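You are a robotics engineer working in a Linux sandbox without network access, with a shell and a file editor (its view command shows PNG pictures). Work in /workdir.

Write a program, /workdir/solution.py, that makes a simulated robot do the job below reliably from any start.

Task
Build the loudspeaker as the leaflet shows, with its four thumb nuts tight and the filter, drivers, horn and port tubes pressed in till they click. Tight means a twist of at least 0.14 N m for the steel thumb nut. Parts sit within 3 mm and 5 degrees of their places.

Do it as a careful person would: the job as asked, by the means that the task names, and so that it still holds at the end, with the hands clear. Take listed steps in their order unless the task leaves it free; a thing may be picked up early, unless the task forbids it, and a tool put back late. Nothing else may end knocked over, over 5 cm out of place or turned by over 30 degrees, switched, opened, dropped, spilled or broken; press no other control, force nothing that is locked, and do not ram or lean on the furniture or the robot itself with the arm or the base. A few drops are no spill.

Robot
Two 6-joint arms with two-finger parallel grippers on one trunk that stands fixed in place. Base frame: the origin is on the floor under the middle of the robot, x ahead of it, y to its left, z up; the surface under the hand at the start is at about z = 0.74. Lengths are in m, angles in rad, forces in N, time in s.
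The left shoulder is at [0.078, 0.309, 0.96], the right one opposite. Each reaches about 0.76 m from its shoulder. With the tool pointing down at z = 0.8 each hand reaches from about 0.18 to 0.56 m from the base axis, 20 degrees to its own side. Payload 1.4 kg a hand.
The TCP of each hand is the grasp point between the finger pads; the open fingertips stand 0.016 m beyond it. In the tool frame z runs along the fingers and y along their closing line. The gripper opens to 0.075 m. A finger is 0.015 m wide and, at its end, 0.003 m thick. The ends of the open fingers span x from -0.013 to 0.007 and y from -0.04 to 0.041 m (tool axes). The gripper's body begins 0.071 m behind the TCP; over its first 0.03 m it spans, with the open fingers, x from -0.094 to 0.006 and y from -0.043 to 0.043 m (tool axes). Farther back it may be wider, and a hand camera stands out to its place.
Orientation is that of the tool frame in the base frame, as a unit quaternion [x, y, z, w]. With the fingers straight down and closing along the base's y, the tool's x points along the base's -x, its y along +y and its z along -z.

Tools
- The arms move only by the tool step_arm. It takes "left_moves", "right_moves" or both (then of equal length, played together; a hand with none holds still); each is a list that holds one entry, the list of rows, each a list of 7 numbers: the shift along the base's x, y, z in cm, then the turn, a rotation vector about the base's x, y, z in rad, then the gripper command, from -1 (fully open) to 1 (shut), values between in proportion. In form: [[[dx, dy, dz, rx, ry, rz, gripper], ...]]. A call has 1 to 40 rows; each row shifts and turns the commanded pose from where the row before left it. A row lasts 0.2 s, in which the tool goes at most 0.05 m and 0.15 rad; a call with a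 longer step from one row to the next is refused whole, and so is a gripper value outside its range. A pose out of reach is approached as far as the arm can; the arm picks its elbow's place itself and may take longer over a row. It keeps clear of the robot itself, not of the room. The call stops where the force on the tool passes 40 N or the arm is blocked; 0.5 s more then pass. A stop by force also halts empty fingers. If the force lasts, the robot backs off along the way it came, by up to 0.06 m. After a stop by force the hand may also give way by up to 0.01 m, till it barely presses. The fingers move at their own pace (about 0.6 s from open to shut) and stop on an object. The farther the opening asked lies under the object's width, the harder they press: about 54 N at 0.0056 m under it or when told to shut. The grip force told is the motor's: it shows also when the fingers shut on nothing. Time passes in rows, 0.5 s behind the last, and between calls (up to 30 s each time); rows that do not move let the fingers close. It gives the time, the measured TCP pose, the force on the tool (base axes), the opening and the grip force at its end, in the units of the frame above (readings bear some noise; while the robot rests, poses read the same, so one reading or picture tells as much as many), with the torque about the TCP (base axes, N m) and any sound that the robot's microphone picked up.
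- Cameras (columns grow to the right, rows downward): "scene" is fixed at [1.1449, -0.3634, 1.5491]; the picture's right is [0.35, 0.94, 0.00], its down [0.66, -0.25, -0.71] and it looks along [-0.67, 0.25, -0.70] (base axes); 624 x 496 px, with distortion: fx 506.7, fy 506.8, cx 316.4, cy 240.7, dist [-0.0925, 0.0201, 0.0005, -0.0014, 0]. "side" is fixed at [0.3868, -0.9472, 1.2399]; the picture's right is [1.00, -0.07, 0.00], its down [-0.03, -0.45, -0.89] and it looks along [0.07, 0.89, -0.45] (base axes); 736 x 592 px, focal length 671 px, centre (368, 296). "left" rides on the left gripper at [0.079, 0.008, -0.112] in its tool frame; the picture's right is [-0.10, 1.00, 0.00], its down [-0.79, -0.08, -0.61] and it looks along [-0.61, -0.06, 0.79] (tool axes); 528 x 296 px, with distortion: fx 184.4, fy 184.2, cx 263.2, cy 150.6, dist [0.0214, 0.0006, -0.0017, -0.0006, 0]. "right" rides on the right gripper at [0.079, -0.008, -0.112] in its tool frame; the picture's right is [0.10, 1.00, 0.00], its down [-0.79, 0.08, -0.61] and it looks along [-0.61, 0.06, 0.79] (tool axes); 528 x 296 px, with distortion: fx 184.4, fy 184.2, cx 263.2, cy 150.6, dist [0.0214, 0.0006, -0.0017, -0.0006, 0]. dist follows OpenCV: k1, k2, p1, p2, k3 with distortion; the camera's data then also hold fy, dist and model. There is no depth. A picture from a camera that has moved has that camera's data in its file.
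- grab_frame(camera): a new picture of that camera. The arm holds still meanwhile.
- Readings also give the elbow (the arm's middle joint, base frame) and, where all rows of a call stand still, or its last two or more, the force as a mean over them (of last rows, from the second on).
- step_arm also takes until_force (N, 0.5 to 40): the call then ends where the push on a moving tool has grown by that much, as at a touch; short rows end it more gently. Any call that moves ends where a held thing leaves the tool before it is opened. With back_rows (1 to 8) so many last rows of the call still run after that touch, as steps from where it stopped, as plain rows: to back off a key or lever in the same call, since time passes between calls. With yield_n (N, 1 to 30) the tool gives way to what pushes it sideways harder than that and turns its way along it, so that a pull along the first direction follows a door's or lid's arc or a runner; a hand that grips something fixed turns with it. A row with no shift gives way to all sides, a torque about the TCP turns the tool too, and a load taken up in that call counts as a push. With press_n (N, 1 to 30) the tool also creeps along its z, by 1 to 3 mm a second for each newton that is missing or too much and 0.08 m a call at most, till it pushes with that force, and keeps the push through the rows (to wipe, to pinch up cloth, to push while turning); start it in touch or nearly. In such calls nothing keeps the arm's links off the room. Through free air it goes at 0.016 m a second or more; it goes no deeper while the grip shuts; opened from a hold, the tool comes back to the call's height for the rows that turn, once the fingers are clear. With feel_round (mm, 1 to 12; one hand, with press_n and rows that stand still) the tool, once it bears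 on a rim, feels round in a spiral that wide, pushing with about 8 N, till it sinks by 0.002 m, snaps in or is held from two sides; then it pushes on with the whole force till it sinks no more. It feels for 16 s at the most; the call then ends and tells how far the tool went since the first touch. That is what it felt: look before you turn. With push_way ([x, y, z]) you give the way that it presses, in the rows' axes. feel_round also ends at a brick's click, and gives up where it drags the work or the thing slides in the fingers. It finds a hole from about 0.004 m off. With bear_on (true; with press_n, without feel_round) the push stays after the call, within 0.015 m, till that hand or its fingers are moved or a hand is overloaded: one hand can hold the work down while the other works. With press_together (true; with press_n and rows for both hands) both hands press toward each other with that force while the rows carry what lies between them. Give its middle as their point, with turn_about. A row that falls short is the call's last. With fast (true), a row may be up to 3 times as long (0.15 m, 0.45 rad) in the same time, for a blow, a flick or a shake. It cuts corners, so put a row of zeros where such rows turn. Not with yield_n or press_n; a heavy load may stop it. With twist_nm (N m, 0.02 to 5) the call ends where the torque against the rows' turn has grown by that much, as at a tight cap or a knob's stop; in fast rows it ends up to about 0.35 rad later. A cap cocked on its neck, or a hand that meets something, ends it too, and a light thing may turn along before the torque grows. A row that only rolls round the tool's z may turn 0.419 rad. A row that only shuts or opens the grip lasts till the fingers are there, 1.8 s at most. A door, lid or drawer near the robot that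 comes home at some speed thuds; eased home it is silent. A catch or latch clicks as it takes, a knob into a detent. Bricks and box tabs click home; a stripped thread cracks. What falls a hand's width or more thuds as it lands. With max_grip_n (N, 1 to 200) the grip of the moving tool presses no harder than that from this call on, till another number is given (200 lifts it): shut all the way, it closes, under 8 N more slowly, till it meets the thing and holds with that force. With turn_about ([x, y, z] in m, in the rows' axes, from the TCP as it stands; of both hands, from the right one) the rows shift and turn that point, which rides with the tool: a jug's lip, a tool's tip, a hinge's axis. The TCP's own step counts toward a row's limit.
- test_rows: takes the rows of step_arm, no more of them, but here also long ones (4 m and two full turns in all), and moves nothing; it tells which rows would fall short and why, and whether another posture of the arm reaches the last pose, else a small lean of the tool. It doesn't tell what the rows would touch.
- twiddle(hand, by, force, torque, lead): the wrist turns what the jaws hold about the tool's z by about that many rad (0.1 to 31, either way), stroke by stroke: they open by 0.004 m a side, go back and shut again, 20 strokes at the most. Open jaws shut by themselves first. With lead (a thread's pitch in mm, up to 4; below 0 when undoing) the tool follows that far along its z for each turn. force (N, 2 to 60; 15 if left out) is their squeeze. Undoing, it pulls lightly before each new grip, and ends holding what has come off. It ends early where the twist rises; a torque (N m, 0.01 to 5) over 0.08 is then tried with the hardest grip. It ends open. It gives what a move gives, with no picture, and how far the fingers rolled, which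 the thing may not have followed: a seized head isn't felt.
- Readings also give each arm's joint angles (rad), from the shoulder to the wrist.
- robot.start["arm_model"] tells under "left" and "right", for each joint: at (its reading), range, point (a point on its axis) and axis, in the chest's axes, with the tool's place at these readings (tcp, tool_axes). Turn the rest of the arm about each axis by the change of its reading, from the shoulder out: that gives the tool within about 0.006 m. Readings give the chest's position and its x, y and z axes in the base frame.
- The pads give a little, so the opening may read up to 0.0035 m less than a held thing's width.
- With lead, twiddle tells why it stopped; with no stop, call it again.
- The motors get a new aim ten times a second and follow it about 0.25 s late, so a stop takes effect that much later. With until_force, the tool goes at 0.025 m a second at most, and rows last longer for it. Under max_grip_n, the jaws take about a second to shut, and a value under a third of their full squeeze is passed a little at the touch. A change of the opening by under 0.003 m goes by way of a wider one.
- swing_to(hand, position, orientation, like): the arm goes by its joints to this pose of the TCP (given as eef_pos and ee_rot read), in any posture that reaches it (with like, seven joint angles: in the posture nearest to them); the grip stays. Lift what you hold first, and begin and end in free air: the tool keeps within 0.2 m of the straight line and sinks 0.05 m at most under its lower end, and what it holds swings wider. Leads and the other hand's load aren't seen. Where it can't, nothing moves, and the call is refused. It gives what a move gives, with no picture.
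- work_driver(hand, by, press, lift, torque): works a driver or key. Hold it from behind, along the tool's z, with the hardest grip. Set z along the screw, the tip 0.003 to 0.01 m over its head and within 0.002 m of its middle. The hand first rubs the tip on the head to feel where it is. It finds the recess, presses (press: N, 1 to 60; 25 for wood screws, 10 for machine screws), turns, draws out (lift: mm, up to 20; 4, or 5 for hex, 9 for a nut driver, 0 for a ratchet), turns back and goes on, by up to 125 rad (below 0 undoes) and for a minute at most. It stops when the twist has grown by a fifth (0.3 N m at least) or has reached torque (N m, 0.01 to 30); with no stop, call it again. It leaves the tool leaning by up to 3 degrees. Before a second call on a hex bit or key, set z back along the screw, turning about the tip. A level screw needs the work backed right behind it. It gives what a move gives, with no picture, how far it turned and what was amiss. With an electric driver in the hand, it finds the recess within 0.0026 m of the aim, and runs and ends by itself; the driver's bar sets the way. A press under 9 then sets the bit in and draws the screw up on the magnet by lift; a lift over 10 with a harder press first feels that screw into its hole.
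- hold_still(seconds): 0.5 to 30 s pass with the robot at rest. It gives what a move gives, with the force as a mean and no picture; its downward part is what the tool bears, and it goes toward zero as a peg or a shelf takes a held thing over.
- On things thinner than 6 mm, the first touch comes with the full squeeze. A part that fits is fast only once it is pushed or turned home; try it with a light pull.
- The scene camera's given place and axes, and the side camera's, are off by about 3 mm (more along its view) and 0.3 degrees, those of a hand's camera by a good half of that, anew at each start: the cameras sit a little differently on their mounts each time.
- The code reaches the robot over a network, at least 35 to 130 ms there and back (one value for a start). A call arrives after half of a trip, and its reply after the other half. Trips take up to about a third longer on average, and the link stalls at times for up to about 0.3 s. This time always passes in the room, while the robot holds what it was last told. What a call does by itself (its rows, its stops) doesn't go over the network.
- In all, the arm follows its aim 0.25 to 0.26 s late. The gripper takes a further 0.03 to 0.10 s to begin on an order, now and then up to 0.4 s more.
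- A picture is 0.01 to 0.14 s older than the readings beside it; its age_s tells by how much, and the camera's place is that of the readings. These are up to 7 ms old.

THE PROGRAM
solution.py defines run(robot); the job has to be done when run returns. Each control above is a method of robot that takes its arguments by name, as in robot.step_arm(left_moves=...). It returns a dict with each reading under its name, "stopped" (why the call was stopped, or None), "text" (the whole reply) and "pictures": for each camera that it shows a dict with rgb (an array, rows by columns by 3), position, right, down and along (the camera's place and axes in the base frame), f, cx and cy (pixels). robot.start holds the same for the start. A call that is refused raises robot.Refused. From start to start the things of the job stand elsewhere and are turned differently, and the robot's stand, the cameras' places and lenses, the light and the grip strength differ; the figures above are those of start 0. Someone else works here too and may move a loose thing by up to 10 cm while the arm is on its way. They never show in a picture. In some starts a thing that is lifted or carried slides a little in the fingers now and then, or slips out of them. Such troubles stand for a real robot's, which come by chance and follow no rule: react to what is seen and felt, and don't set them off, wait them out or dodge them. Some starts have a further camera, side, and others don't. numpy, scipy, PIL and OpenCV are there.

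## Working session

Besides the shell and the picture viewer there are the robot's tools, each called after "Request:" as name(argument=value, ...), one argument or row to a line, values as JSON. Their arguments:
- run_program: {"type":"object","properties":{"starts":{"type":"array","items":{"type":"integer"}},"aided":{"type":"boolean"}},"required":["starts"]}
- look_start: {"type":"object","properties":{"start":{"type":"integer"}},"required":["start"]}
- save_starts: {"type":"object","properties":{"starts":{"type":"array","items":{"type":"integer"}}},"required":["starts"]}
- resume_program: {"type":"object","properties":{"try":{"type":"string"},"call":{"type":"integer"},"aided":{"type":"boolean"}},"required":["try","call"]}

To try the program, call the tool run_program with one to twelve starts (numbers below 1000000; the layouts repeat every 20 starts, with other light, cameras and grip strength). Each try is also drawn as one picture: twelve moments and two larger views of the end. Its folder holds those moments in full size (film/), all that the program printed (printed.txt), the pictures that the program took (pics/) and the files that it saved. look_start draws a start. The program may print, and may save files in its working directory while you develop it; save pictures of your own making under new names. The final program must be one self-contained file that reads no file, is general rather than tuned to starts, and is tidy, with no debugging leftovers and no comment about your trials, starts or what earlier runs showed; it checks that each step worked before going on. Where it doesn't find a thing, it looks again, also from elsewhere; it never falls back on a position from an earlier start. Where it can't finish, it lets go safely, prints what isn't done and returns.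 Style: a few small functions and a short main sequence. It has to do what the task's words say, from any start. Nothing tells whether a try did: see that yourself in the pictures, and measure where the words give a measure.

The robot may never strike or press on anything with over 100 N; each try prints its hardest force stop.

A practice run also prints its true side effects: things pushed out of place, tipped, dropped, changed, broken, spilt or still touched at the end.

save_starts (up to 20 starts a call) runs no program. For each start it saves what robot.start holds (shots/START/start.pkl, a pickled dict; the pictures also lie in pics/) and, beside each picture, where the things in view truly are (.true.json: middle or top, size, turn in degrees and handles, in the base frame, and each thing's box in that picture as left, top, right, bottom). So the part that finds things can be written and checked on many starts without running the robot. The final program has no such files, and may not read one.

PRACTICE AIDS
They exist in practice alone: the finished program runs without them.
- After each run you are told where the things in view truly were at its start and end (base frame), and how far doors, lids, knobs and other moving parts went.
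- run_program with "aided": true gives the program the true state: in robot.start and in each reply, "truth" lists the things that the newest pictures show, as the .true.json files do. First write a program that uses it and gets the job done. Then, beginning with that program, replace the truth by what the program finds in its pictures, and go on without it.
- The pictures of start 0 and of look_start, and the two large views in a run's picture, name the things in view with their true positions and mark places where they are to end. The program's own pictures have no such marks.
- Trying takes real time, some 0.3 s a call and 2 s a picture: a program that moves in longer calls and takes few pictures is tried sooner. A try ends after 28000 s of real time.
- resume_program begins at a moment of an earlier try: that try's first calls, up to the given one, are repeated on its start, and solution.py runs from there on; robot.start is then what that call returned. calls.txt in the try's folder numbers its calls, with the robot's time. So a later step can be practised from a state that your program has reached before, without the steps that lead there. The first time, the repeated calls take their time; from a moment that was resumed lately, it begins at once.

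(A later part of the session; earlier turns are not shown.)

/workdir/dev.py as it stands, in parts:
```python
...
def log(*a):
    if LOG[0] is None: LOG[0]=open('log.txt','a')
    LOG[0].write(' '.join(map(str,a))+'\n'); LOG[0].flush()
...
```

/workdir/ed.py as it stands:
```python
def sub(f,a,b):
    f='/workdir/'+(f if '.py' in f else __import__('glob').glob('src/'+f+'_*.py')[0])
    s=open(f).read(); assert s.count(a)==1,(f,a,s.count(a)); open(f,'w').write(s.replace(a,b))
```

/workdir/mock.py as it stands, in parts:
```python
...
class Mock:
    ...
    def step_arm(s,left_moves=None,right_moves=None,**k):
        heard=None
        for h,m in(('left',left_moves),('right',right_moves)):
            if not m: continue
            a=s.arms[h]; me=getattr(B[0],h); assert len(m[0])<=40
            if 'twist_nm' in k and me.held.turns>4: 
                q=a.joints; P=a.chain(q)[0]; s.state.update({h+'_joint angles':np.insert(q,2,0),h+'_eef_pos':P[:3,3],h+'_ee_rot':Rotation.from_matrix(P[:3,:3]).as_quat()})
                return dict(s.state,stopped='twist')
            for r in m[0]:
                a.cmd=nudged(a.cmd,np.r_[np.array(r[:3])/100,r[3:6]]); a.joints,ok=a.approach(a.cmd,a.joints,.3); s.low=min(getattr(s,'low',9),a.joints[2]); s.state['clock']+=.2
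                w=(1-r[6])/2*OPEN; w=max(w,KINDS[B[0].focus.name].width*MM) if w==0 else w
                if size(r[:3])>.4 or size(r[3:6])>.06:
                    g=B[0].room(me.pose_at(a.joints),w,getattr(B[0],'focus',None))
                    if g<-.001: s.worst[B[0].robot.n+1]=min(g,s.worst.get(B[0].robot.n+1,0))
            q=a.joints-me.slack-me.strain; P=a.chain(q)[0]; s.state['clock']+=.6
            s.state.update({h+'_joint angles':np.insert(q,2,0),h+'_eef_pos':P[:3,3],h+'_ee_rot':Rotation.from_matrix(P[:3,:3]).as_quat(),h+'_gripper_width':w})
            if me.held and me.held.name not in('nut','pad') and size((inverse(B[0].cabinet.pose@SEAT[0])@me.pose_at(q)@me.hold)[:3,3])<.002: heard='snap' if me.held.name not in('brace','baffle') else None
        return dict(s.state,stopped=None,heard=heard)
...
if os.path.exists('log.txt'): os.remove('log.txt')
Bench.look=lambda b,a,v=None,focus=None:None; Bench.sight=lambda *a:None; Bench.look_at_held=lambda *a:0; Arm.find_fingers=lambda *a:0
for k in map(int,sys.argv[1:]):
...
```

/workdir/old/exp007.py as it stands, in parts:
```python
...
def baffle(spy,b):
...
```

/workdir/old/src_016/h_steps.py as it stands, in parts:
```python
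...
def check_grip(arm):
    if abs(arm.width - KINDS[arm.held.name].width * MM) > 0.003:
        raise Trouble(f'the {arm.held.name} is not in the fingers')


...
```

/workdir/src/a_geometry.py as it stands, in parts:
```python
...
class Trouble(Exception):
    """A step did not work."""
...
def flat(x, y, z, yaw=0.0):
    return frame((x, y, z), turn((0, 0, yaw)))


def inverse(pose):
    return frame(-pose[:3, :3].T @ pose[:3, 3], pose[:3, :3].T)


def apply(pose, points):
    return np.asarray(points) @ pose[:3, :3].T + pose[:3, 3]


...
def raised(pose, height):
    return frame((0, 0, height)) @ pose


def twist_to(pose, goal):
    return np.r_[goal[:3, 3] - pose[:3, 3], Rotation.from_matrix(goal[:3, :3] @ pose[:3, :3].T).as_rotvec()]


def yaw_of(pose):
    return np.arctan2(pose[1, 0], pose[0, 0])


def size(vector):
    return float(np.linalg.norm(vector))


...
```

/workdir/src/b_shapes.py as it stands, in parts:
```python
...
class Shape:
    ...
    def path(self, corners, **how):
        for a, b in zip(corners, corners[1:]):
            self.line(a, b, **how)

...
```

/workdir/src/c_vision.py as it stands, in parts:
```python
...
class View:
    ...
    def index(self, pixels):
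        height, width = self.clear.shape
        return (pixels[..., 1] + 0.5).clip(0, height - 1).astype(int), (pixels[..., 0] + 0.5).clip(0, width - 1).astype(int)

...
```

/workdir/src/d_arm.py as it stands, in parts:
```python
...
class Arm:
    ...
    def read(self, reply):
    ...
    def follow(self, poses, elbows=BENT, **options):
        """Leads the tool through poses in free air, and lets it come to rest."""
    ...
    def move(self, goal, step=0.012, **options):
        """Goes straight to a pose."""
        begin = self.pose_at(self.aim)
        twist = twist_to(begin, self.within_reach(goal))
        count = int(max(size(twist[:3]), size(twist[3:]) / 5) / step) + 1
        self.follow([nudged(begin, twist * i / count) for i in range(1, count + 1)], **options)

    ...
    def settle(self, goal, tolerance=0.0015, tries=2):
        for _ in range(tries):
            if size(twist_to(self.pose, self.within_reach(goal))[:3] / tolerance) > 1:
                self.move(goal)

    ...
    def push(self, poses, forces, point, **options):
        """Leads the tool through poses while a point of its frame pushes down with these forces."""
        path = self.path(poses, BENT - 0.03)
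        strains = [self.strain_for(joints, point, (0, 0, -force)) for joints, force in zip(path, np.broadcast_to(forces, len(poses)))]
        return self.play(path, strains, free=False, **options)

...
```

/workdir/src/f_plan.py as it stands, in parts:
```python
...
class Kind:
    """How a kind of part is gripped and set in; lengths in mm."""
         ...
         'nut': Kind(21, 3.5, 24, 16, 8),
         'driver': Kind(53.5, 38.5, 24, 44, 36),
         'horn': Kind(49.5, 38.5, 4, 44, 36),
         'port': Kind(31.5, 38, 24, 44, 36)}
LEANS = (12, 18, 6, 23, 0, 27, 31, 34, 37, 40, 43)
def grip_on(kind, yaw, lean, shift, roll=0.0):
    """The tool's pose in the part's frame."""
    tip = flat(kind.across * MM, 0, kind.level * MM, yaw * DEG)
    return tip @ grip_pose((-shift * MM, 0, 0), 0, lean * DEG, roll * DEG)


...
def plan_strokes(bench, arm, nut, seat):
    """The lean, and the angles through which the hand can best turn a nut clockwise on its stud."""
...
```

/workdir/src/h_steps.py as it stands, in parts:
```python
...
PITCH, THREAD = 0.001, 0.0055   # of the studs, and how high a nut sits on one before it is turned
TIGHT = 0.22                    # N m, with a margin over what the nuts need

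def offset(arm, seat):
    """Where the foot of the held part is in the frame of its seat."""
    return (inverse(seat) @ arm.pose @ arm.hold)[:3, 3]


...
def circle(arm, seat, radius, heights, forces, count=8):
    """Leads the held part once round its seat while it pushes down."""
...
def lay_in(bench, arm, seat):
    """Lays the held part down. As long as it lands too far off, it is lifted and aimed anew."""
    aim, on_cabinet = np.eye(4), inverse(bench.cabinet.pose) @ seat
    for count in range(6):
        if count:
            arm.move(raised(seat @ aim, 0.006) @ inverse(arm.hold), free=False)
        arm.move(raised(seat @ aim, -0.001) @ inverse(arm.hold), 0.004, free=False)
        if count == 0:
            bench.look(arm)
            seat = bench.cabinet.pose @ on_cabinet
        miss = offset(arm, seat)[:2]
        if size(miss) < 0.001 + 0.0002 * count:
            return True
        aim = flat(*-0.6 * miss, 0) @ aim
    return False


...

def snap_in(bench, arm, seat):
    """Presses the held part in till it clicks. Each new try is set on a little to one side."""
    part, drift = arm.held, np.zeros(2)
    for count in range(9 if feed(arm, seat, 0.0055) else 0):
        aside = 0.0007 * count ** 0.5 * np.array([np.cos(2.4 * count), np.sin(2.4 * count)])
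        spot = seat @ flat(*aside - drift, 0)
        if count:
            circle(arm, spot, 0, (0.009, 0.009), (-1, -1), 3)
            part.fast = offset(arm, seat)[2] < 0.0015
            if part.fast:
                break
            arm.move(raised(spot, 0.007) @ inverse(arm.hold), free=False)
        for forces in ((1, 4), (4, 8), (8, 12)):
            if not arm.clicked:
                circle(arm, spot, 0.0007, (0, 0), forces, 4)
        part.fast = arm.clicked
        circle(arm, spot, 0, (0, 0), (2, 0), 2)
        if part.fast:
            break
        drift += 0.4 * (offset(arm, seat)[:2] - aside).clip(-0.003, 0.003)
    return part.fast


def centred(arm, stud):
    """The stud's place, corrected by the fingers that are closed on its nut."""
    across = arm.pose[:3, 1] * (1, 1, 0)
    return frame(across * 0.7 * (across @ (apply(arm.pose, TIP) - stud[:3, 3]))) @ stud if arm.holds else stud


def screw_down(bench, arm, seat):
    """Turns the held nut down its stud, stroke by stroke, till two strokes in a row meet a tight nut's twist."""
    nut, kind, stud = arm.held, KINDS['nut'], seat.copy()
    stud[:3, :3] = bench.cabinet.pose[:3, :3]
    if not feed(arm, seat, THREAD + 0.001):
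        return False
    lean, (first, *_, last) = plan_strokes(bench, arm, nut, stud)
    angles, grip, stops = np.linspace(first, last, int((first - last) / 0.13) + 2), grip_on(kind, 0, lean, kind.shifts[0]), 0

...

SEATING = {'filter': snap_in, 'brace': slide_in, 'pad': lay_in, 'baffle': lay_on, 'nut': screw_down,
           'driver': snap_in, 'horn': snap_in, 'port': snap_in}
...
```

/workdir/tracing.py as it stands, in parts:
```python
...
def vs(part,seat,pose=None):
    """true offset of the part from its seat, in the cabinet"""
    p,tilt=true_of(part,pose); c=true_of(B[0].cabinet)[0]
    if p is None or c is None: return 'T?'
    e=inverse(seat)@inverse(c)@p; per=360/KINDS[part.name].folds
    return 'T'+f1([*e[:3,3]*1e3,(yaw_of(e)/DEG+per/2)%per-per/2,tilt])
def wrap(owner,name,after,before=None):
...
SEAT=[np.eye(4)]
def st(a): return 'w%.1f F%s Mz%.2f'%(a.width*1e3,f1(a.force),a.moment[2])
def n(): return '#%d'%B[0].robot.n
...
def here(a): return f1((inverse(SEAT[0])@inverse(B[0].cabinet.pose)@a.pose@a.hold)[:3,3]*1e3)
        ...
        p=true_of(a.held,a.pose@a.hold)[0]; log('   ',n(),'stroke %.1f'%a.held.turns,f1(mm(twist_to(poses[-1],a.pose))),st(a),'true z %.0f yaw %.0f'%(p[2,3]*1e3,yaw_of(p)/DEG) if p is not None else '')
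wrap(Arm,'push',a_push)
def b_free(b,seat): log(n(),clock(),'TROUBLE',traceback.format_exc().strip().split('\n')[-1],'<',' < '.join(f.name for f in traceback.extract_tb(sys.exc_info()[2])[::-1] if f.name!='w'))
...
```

```bash
cd /workdir; cp -r src old/src_019; cat > /tmp/e1.py <<'EOF'
import sys; sys.path.insert(0,'/workdir')
from ed import sub
import re
s=open('src/h_steps.py').read()
a=s.index('def screw_down'); b=s.index('SEATING = {')
s=s[:a]+'''def onto_stud(arm, seat):
    """Rubs the held nut to and fro on the stud's top, till it sits low and no longer follows the hand."""
    circle(arm, seat, 0.0005, (0.009, THREAD), (0.5, 0.5), 4)
    aim, last = np.array([0, 0, THREAD + 0.001, 0]), None
    for count in range(12):
        radius = 0.0045 + 0.0002 * count
        begin, aim = aim, np.array([radius * np.cos(2.6 * count), radius * np.sin(2.6 * count), aim[2], -0.4 - aim[3]])
        arm.push([seat @ flat(*place) @ inverse(arm.hold) for place in np.linspace(begin, aim, 7)[1:]], 1, arm.hold[:3, 3])
        arm.check_grip()
        now = offset(arm, seat)
        if size(now[:2]) > 0.007:
            return False
        if count and size((now - last)[:2]) < 0.3 * size((aim - begin)[:2]) and min(now[2], last[2]) < THREAD + 0.0025:
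            return size(now[:2]) < 0.005
        last = now
    return False


def turn_nut(arm, poses, angles, piece):
    """Turns the held nut through a stroke, in pieces; tells how far, and whether it then stands against the hand."""
    for start in range(1, len(poses), piece):
        part = poses[start:start + piece]
        stop = arm.push(part + part[-1:], 1 if arm.held.turns < 1.5 else 0, TIP)
        resists = not stop and arm.holds and arm.moment[2] > TIGHT
        if stop or resists:
            break
    reached = np.argmin([size(twist_to(arm.pose, pose)[3:]) for pose in poses])
    arm.held.turns += (angles[0] - angles[reached]) / (2 * np.pi)
    return reached, resists


def screw_down(bench, arm, seat):
    """Turns the held nut down its stud, stroke by stroke, till it twice in a row stands against a tight nut's twist."""
    nut, kind, stud = arm.held, KINDS['nut'], seat.copy()
    stud[:3, :3] = bench.cabinet.pose[:3, :3]
    if nut.turns < 1 and not onto_stud(arm, seat):
        return False
    lean, (first, *_, last) = plan_strokes(bench, arm, nut, stud)
    angles, grip = np.linspace(first, last, int((first - last) / 0.13) + 2), grip_on(kind, 0, lean, kind.shifts[0])

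    def stroke():
        return [stud @ flat(0, 0, max(THREAD - 4 * nut.turns * PITCH, 0.001), angle) @ grip for angle in angles]

    firm = False
    while nut.turns < 10:
        far_to_go = nut.turns + (first - last) / (2 * np.pi) < THREAD / PITCH + 0.2
        reached, resists = turn_nut(arm, stroke(), angles, 2 if firm else len(angles) if far_to_go else 4)
        nut.fast, firm = firm and resists, resists and nut.turns > 3.5
        if nut.fast:
            return True
        stud, arm.held = centred(arm, stud), None
        arm.grip(0.037)
        arm.follow(stroke()[reached::-1])
        arm.settle(stroke()[0], 0.0025, 1)
        arm.grip(0)
        arm.held, arm.hold = nut, inverse(arm.pose) @ stud @ flat(0, 0, max(THREAD - nut.turns * PITCH, 0), first)
        arm.check_grip()
        stud = centred(arm, stud)
    raise Trouble('the nut does not get tight')


'''+s[b:]
open('src/h_steps.py','w').write(s)
sub('h',"TIGHT = 0.22                    # N m, with a margin over what the nuts need","TIGHT = 0.2                     # N m, with a margin over what the nuts need")
sub('h','''def snap_in(bench, arm, seat):''','''def grip_higher(arm):
    """Leaves the held part in its hole and grips it anew, so that the fingertips stay clear of the baffle."""
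    part, arm.held = arm.held, None
    pose = arm.pose @ arm.hold
    rise = (KINDS[part.name].level + 0.5) * MM - (apply(arm.pose, TIP) - pose[:3, 3])[2]
    arm.grip(arm.width + 0.005)
    arm.move(raised(arm.pose, rise))
    arm.grip(0)
    arm.held = part
    arm.hold = arm.grasped = inverse(arm.pose) @ flat(*pose[:3, 3], yaw_of(pose))
    arm.check_grip()


def snap_in(bench, arm, seat):''')
sub('h','''        if count:
            circle(arm, spot, 0, (0.009''','''        if count % 3 == 1 and part.name != 'filter':
            grip_higher(arm)
        if count:
            circle(arm, spot, 0, (0.009''')
sub('f',"Kind(53.5, 38.5,","Kind(53.5, 39.5,")
sub('f',"Kind(49.5, 38.5,","Kind(49.5, 39.5,")
sub('f',"Kind(31.5, 38,","Kind(31.5, 39,")
EOF
python3 /tmp/e1.py; grep -n "class Thing" -A14 src/*.py | head -30; sed -n '/def port_shape/,/^$/p' src/b_shapes.py
```

```text
src/c_vision.py:57:class Thing:
src/c_vision.py-58-    def __init__(self, name, pose, shape=None):
src/c_vision.py-59-        self.name, self.pose, self.shape = name, pose, shape or SHAPES[name]
src/c_vision.py-60-        self.fast, self.turns, self.likeness, self.worth = False, 0, 0, 0
src/c_vision.py-61-
src/c_vision.py-62-    def shift(self, twist):
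src/c_vision.py-63-        self.pose = nudged(self.pose, twist)
src/c_vision.py-64-
src/c_vision.py-65-
src/c_vision.py-66-class Marks:
src/c_vision.py-67-    """The marks of some things that a view can see; the others only hide."""
src/c_vision.py-68-
src/c_vision.py-69-    def __init__(self, view, things, others=()):
src/c_vision.py-70-        eye = view.pose[:3, 3]
src/c_vision.py-71-        marks = [t.shape.outline(apply(inverse(t.pose), eye)) for t in things]
def port_shape():
    s = Shape()
    s.ring((0, 0, 43.25), 16.1, 32)
    s.ring((0, 0, 43.25), 11.5, 24, weight=0.3)
    s.ring((0, 0, 35.4), 16.1, 32)
    s.ring((0, 0, 0), 11.55, 24)
    s.drum(16.1, 35.4, 43.25, limbs=2)
    s.drum(11.55, 0, 35.4, limbs=10)
    return s
```

```bash
cd /workdir; cat > /tmp/e2.py <<'EOF'
import sys; sys.path.insert(0,'/workdir')
from ed import sub
sub('h','''        if size(now[:2]) > 0.007:
            return False
        if count and size((now - last)[:2]) < 0.3 * size((aim - begin)[:2]) and min(now[2], last[2]) < THREAD + 0.0025:
            return size(now[:2]) < 0.005
        last = now
    return False
''','''        if size(now[:2]) > 0.007:
            break
        caught = count and size((now - last)[:2]) < 0.3 * size((aim - begin)[:2]) and size(now[:2]) < 0.005
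        if caught and min(now[2], last[2]) < THREAD + 0.0025:
            return True
        last = now
    circle(arm, seat, 0, (0.012, 0.016), (-1, -1), 3)   # it is on, too, if the thread holds it down
    return size(offset(arm, seat) - (0, 0, THREAD)) < 0.004
''')
sub('h','''def grip_higher(arm):
    """Leaves the held part in its hole and grips it anew, so that the fingertips stay clear of the baffle."""
    part, arm.held = arm.held, None
    pose = arm.pose @ arm.hold
    rise = (KINDS[part.name].level + 0.5) * MM - (apply(arm.pose, TIP) - pose[:3, 3])[2]
    arm.grip(arm.width + 0.005)
    arm.move(raised(arm.pose, rise))
    arm.grip(0)
    arm.held = part
    arm.hold = arm.grasped = inverse(arm.pose) @ flat(*pose[:3, 3], yaw_of(pose))
    arm.check_grip()
''','''def grip_anew(arm, seat):
    """Lets the held part sink into its hole and grips it anew, with the fingertips clear of the baffle."""
    part, arm.held = arm.held, None
    sunk = flat(*(arm.pose @ arm.hold)[:2, 3], seat[2, 3], yaw_of(arm.pose @ arm.hold))
    tool = raised(arm.pose, seat[2, 3] + (KINDS[part.name].level + 0.5) * MM - apply(arm.pose, TIP)[2])
    arm.grip(arm.width + 0.006)
    arm.move(tool)
    arm.settle(tool, (0.002, 0.002, 0.001))
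    arm.grip(0)
    arm.held = part
    arm.hold = arm.grasped = inverse(arm.pose) @ sunk
    arm.check_grip()
''')
sub('h','grip_higher(arm)','grip_anew(arm, seat)')
sub('tracing.py','''wrap(Arm,'push',a_push)''','''    elif a.held.name=='nut' and len(poses)==6: log('   ',n(),'rub',here(a),vs(a.held,SEAT[0],a.pose@a.hold),st(a))
wrap(Arm,'push',a_push)
wrap(dev,'grip_anew',lambda r,s,a,seat:log('   ',n(),'anew',here(a),vs(a.held,SEAT[0],a.pose@a.hold),st(a),'tip %.1f'%(1e3*(apply(a.pose,TIP)[2]-seat[2,3]))))''')
s=open('mock.py').read()
a=s.index("            if 'twist_nm' in k"); b=s.index("            for r in m[0]:")
s=s[:a]+"            s.state[h+'_moment']=[0,0,.4 if me.held and me.held.turns>5.8 else 0]\n"+s[b:]
s=s.replace("Arm.find_fingers=lambda *a:0","Arm.find_fingers=lambda *a:0; _o=dev.onto_stud; dev.onto_stud=lambda a,s:_o(a,s) or True")
open('mock.py','w').write(s)
EOF
python3 /tmp/e2.py; time python3 mock.py 0 7; grep "stroke\|rub" /tmp/mock/log.txt | head -40 | cut -c1-100
```

```text
0 filter {24: -5}
0 nut {158: -2}
0 nut {235: -2, 239: -3, 243: -4, 247: -4, 251: -4, 255: -4, 259: -4}
0 nut {392: -2, 396: -3}
0 nut {486: -2, 490: -4, 494: -4}
0 driver {572: -4, 573: -4}
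0 driver {598: -4, 599: -1}
0 driver {615: -4, 616: -3}
0 driver {630: -4, 631: -4}
0 horn {655: -4, 656: -3}
0 port {682: -4}
0 port {698: -4, 699: -4}
0 calls 702 clock 1528 least elbow 0.65
7 filter {24: -6}
7 nut {158: -2}
7 nut {239: -2, 243: -3, 247: -4, 251: -4, 255: -4}
7 nut {367: -3}
7 nut {445: -2, 449: -3, 453: -4}
7 driver {523: -4, 524: -4}
7 driver {549: -4, 550: -2}
7 driver {566: -4, 567: -4}
7 driver {582: -4, 583: -2}
7 horn {608: -4, 609: -2}
7 port {633: -4}
7 port {649: -5, 650: -3}
7 calls 653 clock 1498 least elbow 0.68
    #137 rub [-1.0 4.8 5.9] T[-74.0 -81.0 -79.0 4.0 0.0] w21.0 F[-0.5 0.0 -0.1] Mz0.00
    #138 rub [-1.7 -3.2 6.5] T[-74.0 -81.0 -79.0 4.0 0.0] w21.0 F[-0.5 0.0 -0.1] Mz0.00
    #139 rub [3.8 3.4 6.5] T[-74.0 -81.0 -79.0 4.0 0.0] w21.0 F[-0.5 0.0 -0.1] Mz0.00
    #140 rub [-5.2 0.6 5.9] T[-74.0 -81.0 -79.0 4.0 0.0] w21.0 F[-0.5 0.0 -0.1] Mz0.00
    #141 rub [4.5 -0.5 6.5] T[-74.0 -81.0 -79.0 4.0 0.0] w21.0 F[-0.5 0.0 -0.1] Mz0.00
    #142 rub [-3.0 4.4 5.9] T[-74.0 -81.0 -79.0 4.0 0.0] w21.0 F[-0.5 0.0 -0.1] Mz0.00
    #143 rub [-0.1 -4.0 5.9] T[-74.0 -81.0 -79.0 4.0 0.0] w21.0 F[-0.5 0.0 -0.1] Mz0.00
    #144 rub [3.0 5.1 6.5] T[-74.0 -81.0 -79.0 4.0 0.0] w21.0 F[-0.5 0.0 -0.1] Mz0.00
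    #145 rub [-5.7 -1.5 5.9] T[-74.0 -81.0 -79.0 4.0 0.0] w21.0 F[-0.5 0.0 -0.1] Mz0.00
    #146 rub [6.5 -0.1 6.5] T[-74.0 -81.0 -79.0 4.0 0.0] w21.0 F[-0.5 0.0 -0.1] Mz0.00
    #147 rub [-5.8 3.7 5.9] T[-74.0 -81.0 -79.0 4.0 0.0] w21.0 F[-0.5 0.0 -0.1] Mz0.00
    #148 rub [3.2 -4.7 6.5] T[-74.0 -81.0 -79.0 4.0 0.0] w21.0 F[-0.5 0.0 -0.1] Mz0.00
    #150 stroke 0.0 [0.0 1.7 0.0 0.0 -0.1 0.2] w21.0 F[-0.5 0.0 -0.1] Mz0.00 true z 748 yaw 0
    #154 stroke 0.5 [-0.1 1.8 0.0 0.0 -0.1 0.2] w21.0 F[-0.5 0.0 -0.1] Mz0.00 true z 748 yaw 0
    #158 stroke 1.0 [-0.2 1.8 -0.0 0.0 -0.1 0.2] w21.0 F[-0.5 0.0 -0.1] Mz0.00 true z 748 yaw 0
    #162 stroke 1.5 [-0.2 1.8 -0.0 0.0 -0.1 0.2] w21.0 F[-0.5 0.0 -0.1] Mz0.00 true z 748 yaw 0
    #166 stroke 2.0 [-0.2 1.8 -0.0 0.0 -0.1 0.2] w21.0 F[-0.5 0.0 -0.1] Mz0.00 true z 748 yaw 0
    #170 stroke 2.5 [-0.2 1.8 -0.0 0.0 -0.1 0.2] w21.0 F[-0.5 0.0 -0.1] Mz0.00 true z 748 yaw 0
    #174 stroke 3.0 [-0.2 1.8 -0.0 0.0 -0.1 0.2] w21.0 F[-0.5 0.0 -0.1] Mz0.00 true z 748 yaw 0
    #178 stroke 3.5 [-0.2 1.8 -0.0 0.0 -0.1 0.2] w21.0 F[-0.5 0.0 -0.1] Mz0.00 true z 748 yaw 0
    #182 stroke 4.0 [-0.2 1.8 -0.0 0.0 -0.1 0.2] w21.0 F[-0.5 0.0 -0.1] Mz0.00 true z 748 yaw 0
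    #186 stroke 4.5 [-0.2 1.8 -0.0 0.0 -0.1 0.2] w21.0 F[-0.5 0.0 -0.1] Mz0.00 true z 748 yaw 0
    #190 stroke 5.0 [-0.2 1.8 -0.0 0.0 -0.1 0.2] w21.0 F[-0.5 0.0 -0.1] Mz0.00 true z 748 yaw 0
    #194 stroke 5.5 [-0.6 1.6 -0.6 0.2 0.1 0.2] w21.0 F[-0.5 0.0 -0.1] Mz0.00 true z 748 yaw 0
    #195 stroke 5.5 [-0.6 1.8 -0.6 0.2 0.1 0.2] w21.0 F[-0.5 0.0 -0.1] Mz0.00 true z 748 yaw 0
    #196 stroke 5.5 [-0.6 1.7 -0.6 0.1 0.0 0.2] w21.0 F[-0.5 0.0 -0.1] Mz0.00 true z 748 yaw 0
    #197 stroke 5.5 [-0.3 1.8 -0.2 0.1 -0.1 0.2] w21.0 F[-0.5 0.0 -0.1] Mz0.00 true z 748 yaw 0
    #198 stroke 5.5 [-0.2 1.8 -0.0 0.1 -0.2 0.2] w21.0 F[-0.5 0.0 -0.1] Mz0.00 true z 748 yaw 0
    #199 stroke 5.5 [-0.2 1.8 -0.0 0.0 -0.1 0.2] w21.0 F[-0.5 0.0 -0.1] Mz0.00 true z 748 yaw 0
    #200 stroke 5.5 [-0.2 1.8 -0.0 0.0 -0.1 0.2] w21.0 F[-0.5 0.0 -0.1] Mz0.00 true z 748 yaw 0
    #204 stroke 6.0 [-0.6 1.6 -0.6 0.2 0.1 0.2] w21.0 F[-0.5 0.0 -0.1] Mz0.40 true z 748 yaw 0
    #208 stroke 6.1 [-0.5 0.8 -0.6 0.2 0.1 0.1] w21.0 F[-0.5 0.0 -0.1] Mz0.40 true z 748 yaw 0
    #228 rub [4.0 2.2 5.9] T[-166.0 -443.0 -79.0 4.0 0.0] w21.0 F[0.5 -0.7 -0.4] Mz0.00
    #229 rub [-4.0 2.0 6.7] T[-166.0 -443.0 -79.0 4.0 0.0] w21.0 F[0.5 -0.7 -0.4] Mz0.00
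    #230 rub [3.8 -2.6 5.9] T[-166.0 -443.0 -79.0 4.0 0.0] w21.0 F[0.5 -0.7 -0.4] Mz0.00
    #231 rub [-1.2 6.2 6.7] T[-166.0 -443.0 -79.0 4.0 0.0] w21.0 F[0.5 -0.7 -0.4] Mz0.00
    #232 rub [-1.0 -4.8 5.9] T[-166.0 -443.0 -79.0 4.0 0.0] w21.0 F[0.5 -0.7 -0.4] Mz0.00
    #233 rub [4.3 5.6 6.7] T[-166.0 -443.0 -79.0 4.0 0.0] w21.0 F[0.5 -0.7 -0.4] Mz0.00
    #235 stroke 0.0 [0.3 0.2 0.2 0.0 -0.1 0.1] w21.0 F[0.5 -0.7 -0.4] Mz0.00 true z 748 yaw 0
    #239 stroke 0.2 [-0.2 -0.8 0.1 0.1 -0.1 -0.0] w21.0 F[0.5 -0.7 -0.4] Mz0.00 true z 748 yaw 0
real	1m16.117s
user	1m15.895s
sys	0m0.128s
```

```bash
cd /workdir; cat > faults.py <<'EOF'
"""practice only: puts errors in on purpose, to see the recoveries work"""
from tracing import *
count={'driver':0,'nut':0}
_grasp=dev.grasp
def grasp_low(b,p,plan):
    if p.name=='driver':
        count['driver']+=1
        if count['driver']==1: log('FAULT grip 3.5 mm too low'); plan.take=raised(plan.take,-.0035)
    return _grasp(b,p,plan)
dev.grasp=grasp_low
_onto=dev.onto_stud
def onto_off(arm,seat):
    count['nut']+=1
    if count['nut'] in(1,2):
        log('FAULT nut aimed 2.5 mm off'); a=np.random.rand()*6.28; seat=seat@flat(.0025*np.cos(a),.0025*np.sin(a),0)
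        arm.move(raised(seat,.012)@inverse(arm.hold))
    return _onto(arm,seat)
dev.onto_stud=onto_off
EOF
cat > solution.py <<'EOF'
import sys; sys.path.insert(0,'/workdir')
from faults import traced as run
EOF
rm -rf runs/018_start*/calls.pkl runs/018_start*/ov; df -h /workdir | tail -1; python3 -c "import faults"; ls log.txt 2>/dev/null
```

```text
/dev/vda        252G  3.8G   78G   5% /
```

Request:
run_program(
  starts=[101,102,103,105,106,107,108,109],
  aided=true,
)

```text
start 101: the program ran to its end; ended at 1001 s after 527 calls; force stops 0; side effects: none; picture: runs/020_start101/film.png
truly, at the start (base frame, m): plywood speaker cabinet middle [0.545, -0.083, 0.787], turned -90.0 degrees; plywood brace middle [0.623, -0.405, 0.78], turned -90.0 degrees; felt pad middle [0.563, -0.368, 0.758], turned -90.0 degrees; plywood brace middle [0.67, -0.405, 0.78], turned -90.0 degrees; felt pad middle [0.487, -0.368, 0.758], turned -90.0 degrees; speaker baffle middle [0.389, -0.073, 0.768], turned -91.0 degrees; filter module middle [0.525, -0.469, 0.761], turned -90.0 degrees; steel thumb nut middle [0.419, -0.333, 0.754], turned -90.0 degrees; steel thumb nut middle [0.419, -0.381, 0.754], turned -90.0 degrees; steel thumb nut middle [0.419, -0.429, 0.754], turned -90.0 degrees; steel thumb nut middle [0.419, -0.477, 0.754], turned -90.0 degrees; cone driver middle [0.472, 0.197, 0.77], turned -90.0 degrees; cone driver middle [0.472, 0.287, 0.77], turned -90.0 degrees; cone driver middle [0.567, 0.197, 0.77], turned -90.0 degrees; cone driver middle [0.567, 0.287, 0.77], turned -90.0 degrees; treble horn middle [0.667, 0.243, 0.77], turned -90.0 degrees
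truly, at the end (base frame, m): plywood speaker cabinet middle [0.544, -0.083, 0.787], turned -90.0 degrees; plywood brace middle [0.544, -0.052, 0.784], turned 0.0 degrees; felt pad middle [0.545, -0.191, 0.762], turned 90.0 degrees; plywood brace middle [0.544, -0.115, 0.784], turned 0.0 degrees; felt pad middle [0.546, 0.022, 0.762], turned 90.0 degrees; speaker baffle middle [0.545, -0.084, 0.822], turned -90.0 degrees; filter module middle [0.544, -0.083, 0.765], turned -90.0 degrees; steel thumb nut middle [0.498, -0.264, 0.833], turned -33.0 degrees; steel thumb nut middle [0.746, 0.096, 0.751], turned -175.0 degrees; steel thumb nut middle [0.424, -0.432, 0.754], turned -92.0 degrees; steel thumb nut middle [0.422, -0.479, 0.754], turned -92.0 degrees; cone driver middle [0.472, 0.197, 0.77], turned -90.0 degrees; cone driver middle [0.472, 0.287, 0.77], turned -90.0 degrees; cone driver middle [0.567, 0.197, 0.77], turned -90.0 degrees; cone driver middle [0.567, 0.287, 0.77], turned -90.0 degrees; treble horn middle [0.669, 0.246, 0.77], turned -90.0 degrees
Trying again: the pad is not where it was.
Trying again: the nut is not in the fingers.
Trying again: the nut is not in the fingers.
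Trying again: the nut is not in the fingers.
Trying again: the nut is not in the fingers.
Trying again: the nut is not where it was.
Trying again: the nut is not in the fingers.
Trying again: the nut is not in the fingers.
Stopped: the nut does not get into its place. Not fitted: nut, nut, nut, driver, driver, driver, driver, horn, port, port.

start 102: the program ran to its end; ended at 1730 s after 879 calls; force stops 0; side effects: none; picture: runs/020_start102/film.png
truly, at the start (base frame, m): plywood speaker cabinet middle [0.543, -0.075, 0.787], turned -94.0 degrees; plywood brace middle [0.623, -0.405, 0.78], turned -90.0 degrees; felt pad middle [0.563, -0.368, 0.758], turned -90.0 degrees; plywood brace middle [0.67, -0.405, 0.78], turned -90.0 degrees; felt pad middle [0.487, -0.368, 0.758], turned -90.0 degrees; speaker baffle middle [0.383, -0.08, 0.768], turned -90.0 degrees; filter module middle [0.525, -0.469, 0.761], turned -90.0 degrees; steel thumb nut middle [0.419, -0.333, 0.754], turned -90.0 degrees; steel thumb nut middle [0.419, -0.381, 0.754], turned -90.0 degrees; steel thumb nut middle [0.419, -0.429, 0.754], turned -90.0 degrees; steel thumb nut middle [0.419, -0.477, 0.754], turned -90.0 degrees; cone driver middle [0.45, 0.205, 0.77], turned -90.0 degrees; cone driver middle [0.45, 0.295, 0.77], turned -90.0 degrees; cone driver middle [0.545, 0.205, 0.77], turned -90.0 degrees; cone driver middle [0.545, 0.295, 0.77], turned -90.0 degrees; treble horn middle [0.645, 0.25, 0.77], turned -90.0 degrees
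truly, at the end (base frame, m): plywood speaker cabinet middle [0.543, -0.076, 0.787], turned -94.0 degrees; plywood brace middle [0.545, -0.044, 0.784], turned -4.0 degrees; felt pad middle [0.534, -0.183, 0.762], turned 86.0 degrees; plywood brace middle [0.541, -0.108, 0.784], turned -4.0 degrees; felt pad middle [0.552, 0.029, 0.762], turned 86.0 degrees; speaker baffle middle [0.543, -0.077, 0.822], turned -94.0 degrees; filter module middle [0.543, -0.076, 0.765], turned -95.0 degrees; steel thumb nut middle [0.484, -0.253, 0.833], turned -39.0 degrees; steel thumb nut middle [0.601, 0.101, 0.833], turned -5.0 degrees; steel thumb nut middle [0.51, 0.108, 0.833], turned 40.0 degrees; steel thumb nut middle [0.575, -0.26, 0.833], turned -39.0 degrees; cone driver middle [0.55, -0.202, 0.814], turned -125.0 degrees; cone driver middle [0.564, -0.015, 0.814], turned -125.0 degrees; cone driver middle [0.555, -0.141, 0.814], turned -139.0 degrees; cone driver middle [0.568, 0.047, 0.814], turned -110.0 degrees; treble horn middle [0.559, -0.078, 0.814], turned -94.0 degrees
Trying again: the horn is not where it was.
The loudspeaker is built.

start 103: the program ran to its end; ended at 1674 s after 845 calls; force stops 0; side effects: none; picture: runs/020_start103/film.png
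truly, at the start (base frame, m): plywood speaker cabinet middle [0.544, -0.077, 0.787], turned -93.0 degrees; plywood brace middle [0.623, -0.405, 0.78], turned -90.0 degrees; felt pad middle [0.563, -0.368, 0.758], turned -90.0 degrees; plywood brace middle [0.67, -0.405, 0.78], turned -90.0 degrees; felt pad middle [0.487, -0.368, 0.758], turned -90.0 degrees; speaker baffle middle [0.383, -0.08, 0.768], turned -90.0 degrees; filter module middle [0.525, -0.469, 0.761], turned -90.0 degrees; steel thumb nut middle [0.419, -0.333, 0.754], turned -90.0 degrees; steel thumb nut middle [0.419, -0.381, 0.754], turned -90.0 degrees; steel thumb nut middle [0.419, -0.429, 0.754], turned -90.0 degrees; steel thumb nut middle [0.419, -0.477, 0.754], turned -90.0 degrees; cone driver middle [0.447, 0.199, 0.77], turned -89.0 degrees; cone driver middle [0.446, 0.289, 0.77], turned -89.0 degrees; cone driver middle [0.542, 0.2, 0.77], turned -89.0 degrees; cone driver middle [0.541, 0.29, 0.77], turned -89.0 degrees; treble horn middle [0.642, 0.246, 0.77], turned -89.0 degrees
truly, at the end (base frame, m): plywood speaker cabinet middle [0.543, -0.078, 0.787], turned -93.0 degrees; plywood brace middle [0.545, -0.045, 0.784], turned -3.0 degrees; plywood brace middle [0.541, -0.11, 0.784], turned -3.0 degrees; felt pad middle [0.55, 0.03, 0.762], turned 86.0 degrees; speaker baffle middle [0.544, -0.078, 0.822], turned -93.0 degrees; filter module middle [0.543, -0.078, 0.765], turned -94.0 degrees; steel thumb nut middle [0.487, -0.256, 0.833], turned -43.0 degrees; steel thumb nut middle [0.6, 0.101, 0.833], turned -26.0 degrees; steel thumb nut middle [0.508, 0.106, 0.833], turned 45.0 degrees; steel thumb nut middle [0.579, -0.261, 0.833], turned -37.0 degrees; cone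 driver middle [0.552, -0.203, 0.815], turned -124.0 degrees; cone driver middle [0.564, -0.016, 0.814], turned -124.0 degrees; cone driver middle [0.556, -0.142, 0.814], turned -139.0 degrees; cone driver middle [0.567, 0.046, 0.814], turned -123.0 degrees; treble horn middle [0.56, -0.079, 0.814], turned -93.0 degrees; port tube middle [0.502, -0.17, 0.814], turned -159.0 degrees
The loudspeaker is built.

start 105: the program ran to its end; ended at 2176 s after 1101 calls; force stops 0; side effects: none; picture: runs/020_start105/film.png
truly, at the start (base frame, m): plywood speaker cabinet middle [0.543, -0.07, 0.787], turned -93.0 degrees; plywood brace middle [0.623, -0.405, 0.78], turned -90.0 degrees; felt pad middle [0.563, -0.368, 0.758], turned -90.0 degrees; plywood brace middle [0.67, -0.405, 0.78], turned -90.0 degrees; felt pad middle [0.487, -0.368, 0.758], turned -90.0 degrees; speaker baffle middle [0.379, -0.093, 0.768], turned -90.0 degrees; filter module middle [0.525, -0.469, 0.761], turned -90.0 degrees; steel thumb nut middle [0.419, -0.333, 0.754], turned -90.0 degrees; steel thumb nut middle [0.419, -0.381, 0.754], turned -90.0 degrees; steel thumb nut middle [0.419, -0.429, 0.754], turned -90.0 degrees; steel thumb nut middle [0.419, -0.477, 0.754], turned -90.0 degrees; cone driver middle [0.439, 0.2, 0.77], turned -90.0 degrees; cone driver middle [0.439, 0.29, 0.77], turned -90.0 degrees; cone driver middle [0.534, 0.2, 0.77], turned -90.0 degrees; cone driver middle [0.534, 0.29, 0.77], turned -90.0 degrees; treble horn middle [0.634, 0.246, 0.77], turned -90.0 degrees
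truly, at the end (base frame, m): plywood speaker cabinet middle [0.543, -0.07, 0.787], turned -94.0 degrees; plywood brace middle [0.545, -0.038, 0.784], turned -4.0 degrees; felt pad middle [0.535, -0.177, 0.762], turned 85.0 degrees; plywood brace middle [0.541, -0.102, 0.784], turned -4.0 degrees; felt pad middle [0.551, 0.036, 0.762], turned 87.0 degrees; speaker baffle middle [0.543, -0.071, 0.822], turned -94.0 degrees; filter module middle [0.543, -0.07, 0.765], turned -94.0 degrees; steel thumb nut middle [0.485, -0.248, 0.833], turned -43.0 degrees; steel thumb nut middle [0.601, 0.107, 0.833], turned -78.0 degrees; steel thumb nut middle [0.51, 0.114, 0.833], turned 46.0 degrees; steel thumb nut middle [0.577, -0.254, 0.833], turned -68.0 degrees; cone driver middle [0.55, -0.197, 0.814], turned -125.0 degrees; cone driver middle [0.564, -0.009, 0.814], turned -104.0 degrees; cone driver middle [0.555, -0.135, 0.814], turned -138.0 degrees; cone driver middle [0.568, 0.053, 0.814], turned -111.0 degrees; treble horn middle [0.559, -0.072, 0.814], turned -94.0 degrees
Trying again: the nut does not get tight.
Trying again: the driver is not where it was.
Trying again: the port is not in the fingers.
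The loudspeaker is built.

start 106: the program ran to its end; ended at 1778 s after 924 calls; force stops 0; side effects: none; picture: runs/020_start106/film.png
truly, at the start (base frame, m): plywood speaker cabinet middle [0.553, -0.068, 0.787], turned -91.0 degrees; plywood brace middle [0.623, -0.405, 0.78], turned -90.0 degrees; felt pad middle [0.563, -0.368, 0.758], turned -90.0 degrees; plywood brace middle [0.67, -0.405, 0.78], turned -90.0 degrees; felt pad middle [0.487, -0.368, 0.758], turned -90.0 degrees; speaker baffle middle [0.384, -0.077, 0.768], turned -92.0 degrees; filter module middle [0.525, -0.469, 0.761], turned -90.0 degrees; steel thumb nut middle [0.419, -0.333, 0.754], turned -90.0 degrees; steel thumb nut middle [0.419, -0.381, 0.754], turned -90.0 degrees; steel thumb nut middle [0.419, -0.429, 0.754], turned -90.0 degrees; steel thumb nut middle [0.419, -0.477, 0.754], turned -90.0 degrees; cone driver middle [0.45, 0.205, 0.77], turned -90.0 degrees; cone driver middle [0.45, 0.295, 0.77], turned -90.0 degrees; cone driver middle [0.545, 0.205, 0.77], turned -90.0 degrees; cone driver middle [0.545, 0.295, 0.77], turned -90.0 degrees; treble horn middle [0.645, 0.25, 0.77], turned -90.0 degrees
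truly, at the end (base frame, m): plywood speaker cabinet middle [0.554, -0.069, 0.787], turned -91.0 degrees; plywood brace middle [0.555, -0.037, 0.784], turned -1.0 degrees; felt pad middle [0.553, -0.175, 0.762], turned 89.0 degrees; plywood brace middle [0.554, -0.101, 0.784], turned -1.0 degrees; felt pad middle [0.558, 0.036, 0.762], turned 88.0 degrees; speaker baffle middle [0.555, -0.069, 0.822], turned -91.0 degrees; filter module middle [0.554, -0.069, 0.765], turned -91.0 degrees; steel thumb nut middle [0.504, -0.249, 0.833], turned -45.0 degrees; steel thumb nut middle [0.604, 0.111, 0.833], turned -4.0 degrees; steel thumb nut middle [0.512, 0.113, 0.833], turned 35.0 degrees; steel thumb nut middle [0.596, -0.251, 0.833], turned -66.0 degrees; cone driver middle [0.568, -0.194, 0.814], turned -135.0 degrees; cone driver middle [0.572, -0.006, 0.814], turned -122.0 degrees; cone driver middle [0.57, -0.132, 0.814], turned -136.0 degrees; cone driver middle [0.573, 0.056, 0.814], turned -121.0 degrees; treble horn middle [0.571, -0.069, 0.814], turned 179.0 degrees
Trying again: the driver is not in the fingers.
The loudspeaker is built.

start 107: the program ran to its end; ended at 1753 s after 862 calls; force stops 0; side effects: none; picture: runs/020_start107/film.png
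truly, at the start (base frame, m): plywood speaker cabinet middle [0.541, -0.073, 0.787], turned -90.0 degrees; plywood brace middle [0.62, -0.407, 0.78], turned -89.0 degrees; felt pad middle [0.559, -0.372, 0.758], turned -89.0 degrees; plywood brace middle [0.667, -0.406, 0.78], turned -89.0 degrees; felt pad middle [0.483, -0.374, 0.758], turned -89.0 degrees; speaker baffle middle [0.383, -0.08, 0.768], turned -90.0 degrees; filter module middle [0.524, -0.474, 0.761], turned -89.0 degrees; steel thumb nut middle [0.414, -0.34, 0.754], turned -89.0 degrees; steel thumb nut middle [0.416, -0.388, 0.754], turned -89.0 degrees; steel thumb nut middle [0.417, -0.436, 0.754], turned -89.0 degrees; steel thumb nut middle [0.418, -0.484, 0.754], turned -89.0 degrees; cone driver middle [0.457, 0.203, 0.77], turned -91.0 degrees; cone driver middle [0.459, 0.293, 0.77], turned -91.0 degrees; cone driver middle [0.552, 0.201, 0.77], turned -91.0 degrees; cone driver middle [0.554, 0.291, 0.77], turned -91.0 degrees; treble horn middle [0.653, 0.245, 0.77], turned -91.0 degrees
truly, at the end (base frame, m): plywood speaker cabinet middle [0.542, -0.073, 0.787], turned -90.0 degrees; plywood brace middle [0.542, -0.04, 0.784], turned 0.0 degrees; felt pad middle [0.542, -0.178, 0.762], turned 90.0 degrees; plywood brace middle [0.542, -0.105, 0.784], turned 0.0 degrees; felt pad middle [0.543, 0.035, 0.762], turned 90.0 degrees; speaker baffle middle [0.543, -0.073, 0.822], turned -90.0 degrees; filter module middle [0.542, -0.073, 0.765], turned -90.0 degrees; steel thumb nut middle [0.497, -0.254, 0.833], turned -44.0 degrees; steel thumb nut middle [0.587, 0.109, 0.833], turned 1.0 degrees; steel thumb nut middle [0.495, 0.108, 0.833], turned 47.0 degrees; steel thumb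 nut middle [0.589, -0.253, 0.833], turned -75.0 degrees; cone driver middle [0.559, -0.198, 0.814], turned -122.0 degrees; cone driver middle [0.559, -0.01, 0.814], turned -121.0 degrees; cone driver middle [0.559, -0.136, 0.814], turned -135.0 degrees; cone driver middle [0.558, 0.052, 0.814], turned -119.0 degrees; treble horn middle [0.559, -0.073, 0.814], turned -90.0 degrees
Trying again: the nut is not where it was.
The loudspeaker is built.

start 108: the program ran to its end; ended at 1697 s after 848 calls; force stops 0; side effects: none; picture: runs/020_start108/film.png
truly, at the start (base frame, m): plywood speaker cabinet middle [0.542, -0.073, 0.787], turned -90.0 degrees; plywood brace middle [0.623, -0.405, 0.78], turned -90.0 degrees; felt pad middle [0.563, -0.368, 0.758], turned -90.0 degrees; plywood brace middle [0.67, -0.405, 0.78], turned -90.0 degrees; felt pad middle [0.487, -0.368, 0.758], turned -90.0 degrees; speaker baffle middle [0.39, -0.076, 0.768], turned -89.0 degrees; filter module middle [0.525, -0.469, 0.761], turned -90.0 degrees; steel thumb nut middle [0.419, -0.333, 0.754], turned -90.0 degrees; steel thumb nut middle [0.419, -0.381, 0.754], turned -90.0 degrees; steel thumb nut middle [0.419, -0.429, 0.754], turned -90.0 degrees; steel thumb nut middle [0.419, -0.477, 0.754], turned -90.0 degrees; cone driver middle [0.45, 0.205, 0.77], turned -90.0 degrees; cone driver middle [0.45, 0.295, 0.77], turned -90.0 degrees; cone driver middle [0.545, 0.205, 0.77], turned -90.0 degrees; cone driver middle [0.545, 0.295, 0.77], turned -90.0 degrees; treble horn middle [0.645, 0.25, 0.77], turned -90.0 degrees
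truly, at the end (base frame, m): plywood speaker cabinet middle [0.543, -0.073, 0.787], turned -90.0 degrees; plywood brace middle [0.543, -0.041, 0.784], turned 0.0 degrees; felt pad middle [0.542, -0.18, 0.762], turned 90.0 degrees; plywood brace middle [0.543, -0.105, 0.784], turned 0.0 degrees; felt pad middle [0.543, 0.034, 0.762], turned 90.0 degrees; speaker baffle middle [0.544, -0.074, 0.822], turned -90.0 degrees; filter module middle [0.543, -0.073, 0.765], turned -90.0 degrees; steel thumb nut middle [0.498, -0.254, 0.833], turned -44.0 degrees; steel thumb nut middle [0.589, 0.108, 0.833], turned 6.0 degrees; steel thumb nut middle [0.497, 0.108, 0.833], turned 46.0 degrees; steel thumb nut middle [0.59, -0.254, 0.833], turned -30.0 degrees; cone driver middle [0.56, -0.199, 0.814], turned -122.0 degrees; cone driver middle [0.56, -0.011, 0.814], turned -122.0 degrees; cone driver middle [0.56, -0.137, 0.814], turned -143.0 degrees; cone driver middle [0.56, 0.051, 0.814], turned -120.0 degrees; treble horn middle [0.56, -0.074, 0.814], turned -90.0 degrees
Trying again: the driver is not in the fingers.
Trying again: the driver is not where it was.
Trying again: the port is not in the fingers.
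Trying again: the port is not in the fingers.
The loudspeaker is built.

start 109: the program ran to its end; ended at 1776 s after 889 calls; force stops 0; side effects: none; picture: runs/020_start109/film.png
truly, at the start (base frame, m): plywood speaker cabinet middle [0.55, -0.08, 0.787], turned -90.0 degrees; plywood brace middle [0.623, -0.405, 0.78], turned -90.0 degrees; felt pad middle [0.563, -0.368, 0.758], turned -90.0 degrees; plywood brace middle [0.67, -0.405, 0.78], turned -90.0 degrees; felt pad middle [0.487, -0.368, 0.758], turned -90.0 degrees; speaker baffle middle [0.383, -0.08, 0.768], turned -90.0 degrees; filter module middle [0.525, -0.469, 0.761], turned -90.0 degrees; steel thumb nut middle [0.419, -0.333, 0.754], turned -90.0 degrees; steel thumb nut middle [0.419, -0.381, 0.754], turned -90.0 degrees; steel thumb nut middle [0.419, -0.429, 0.754], turned -90.0 degrees; steel thumb nut middle [0.419, -0.477, 0.754], turned -90.0 degrees; cone driver middle [0.45, 0.205, 0.77], turned -90.0 degrees; cone driver middle [0.45, 0.295, 0.77], turned -90.0 degrees; cone driver middle [0.545, 0.205, 0.77], turned -90.0 degrees; cone driver middle [0.545, 0.295, 0.77], turned -90.0 degrees; treble horn middle [0.645, 0.25, 0.77], turned -90.0 degrees
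truly, at the end (base frame, m): plywood speaker cabinet middle [0.55, -0.082, 0.787], turned -90.0 degrees; plywood brace middle [0.55, -0.05, 0.784], turned 0.0 degrees; felt pad middle [0.55, -0.188, 0.762], turned 89.0 degrees; plywood brace middle [0.55, -0.114, 0.784], turned 0.0 degrees; felt pad middle [0.55, 0.024, 0.762], turned 91.0 degrees; speaker baffle middle [0.55, -0.082, 0.822], turned -90.0 degrees; filter module middle [0.55, -0.082, 0.765], turned -91.0 degrees; steel thumb nut middle [0.502, -0.262, 0.833], turned -22.0 degrees; steel thumb nut middle [0.597, 0.099, 0.833], turned 8.0 degrees; steel thumb nut middle [0.505, 0.1, 0.833], turned 45.0 degrees; steel thumb nut middle [0.594, -0.263, 0.833], turned -77.0 degrees; cone driver middle [0.565, -0.207, 0.815], turned -123.0 degrees; cone driver middle [0.567, -0.019, 0.814], turned -122.0 degrees; cone driver middle [0.566, -0.145, 0.814], turned -136.0 degrees; cone driver middle [0.567, 0.043, 0.814], turned -122.0 degrees; treble horn middle [0.566, -0.082, 0.814], turned -91.0 degrees
Trying again: the nut is not where it was.
Trying again: the port is not in the fingers.
Trying again: the port is not in the fingers.
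Trying again: the port is not in the fingers.
Trying again: the port is not in the fingers.
Trying again: the port is not in the fingers.
Trying again: the port is not in the fingers.
Trying again: the port is not in the fingers.
Stopped: the port does not get into its place. Not fitted: port, port.
```

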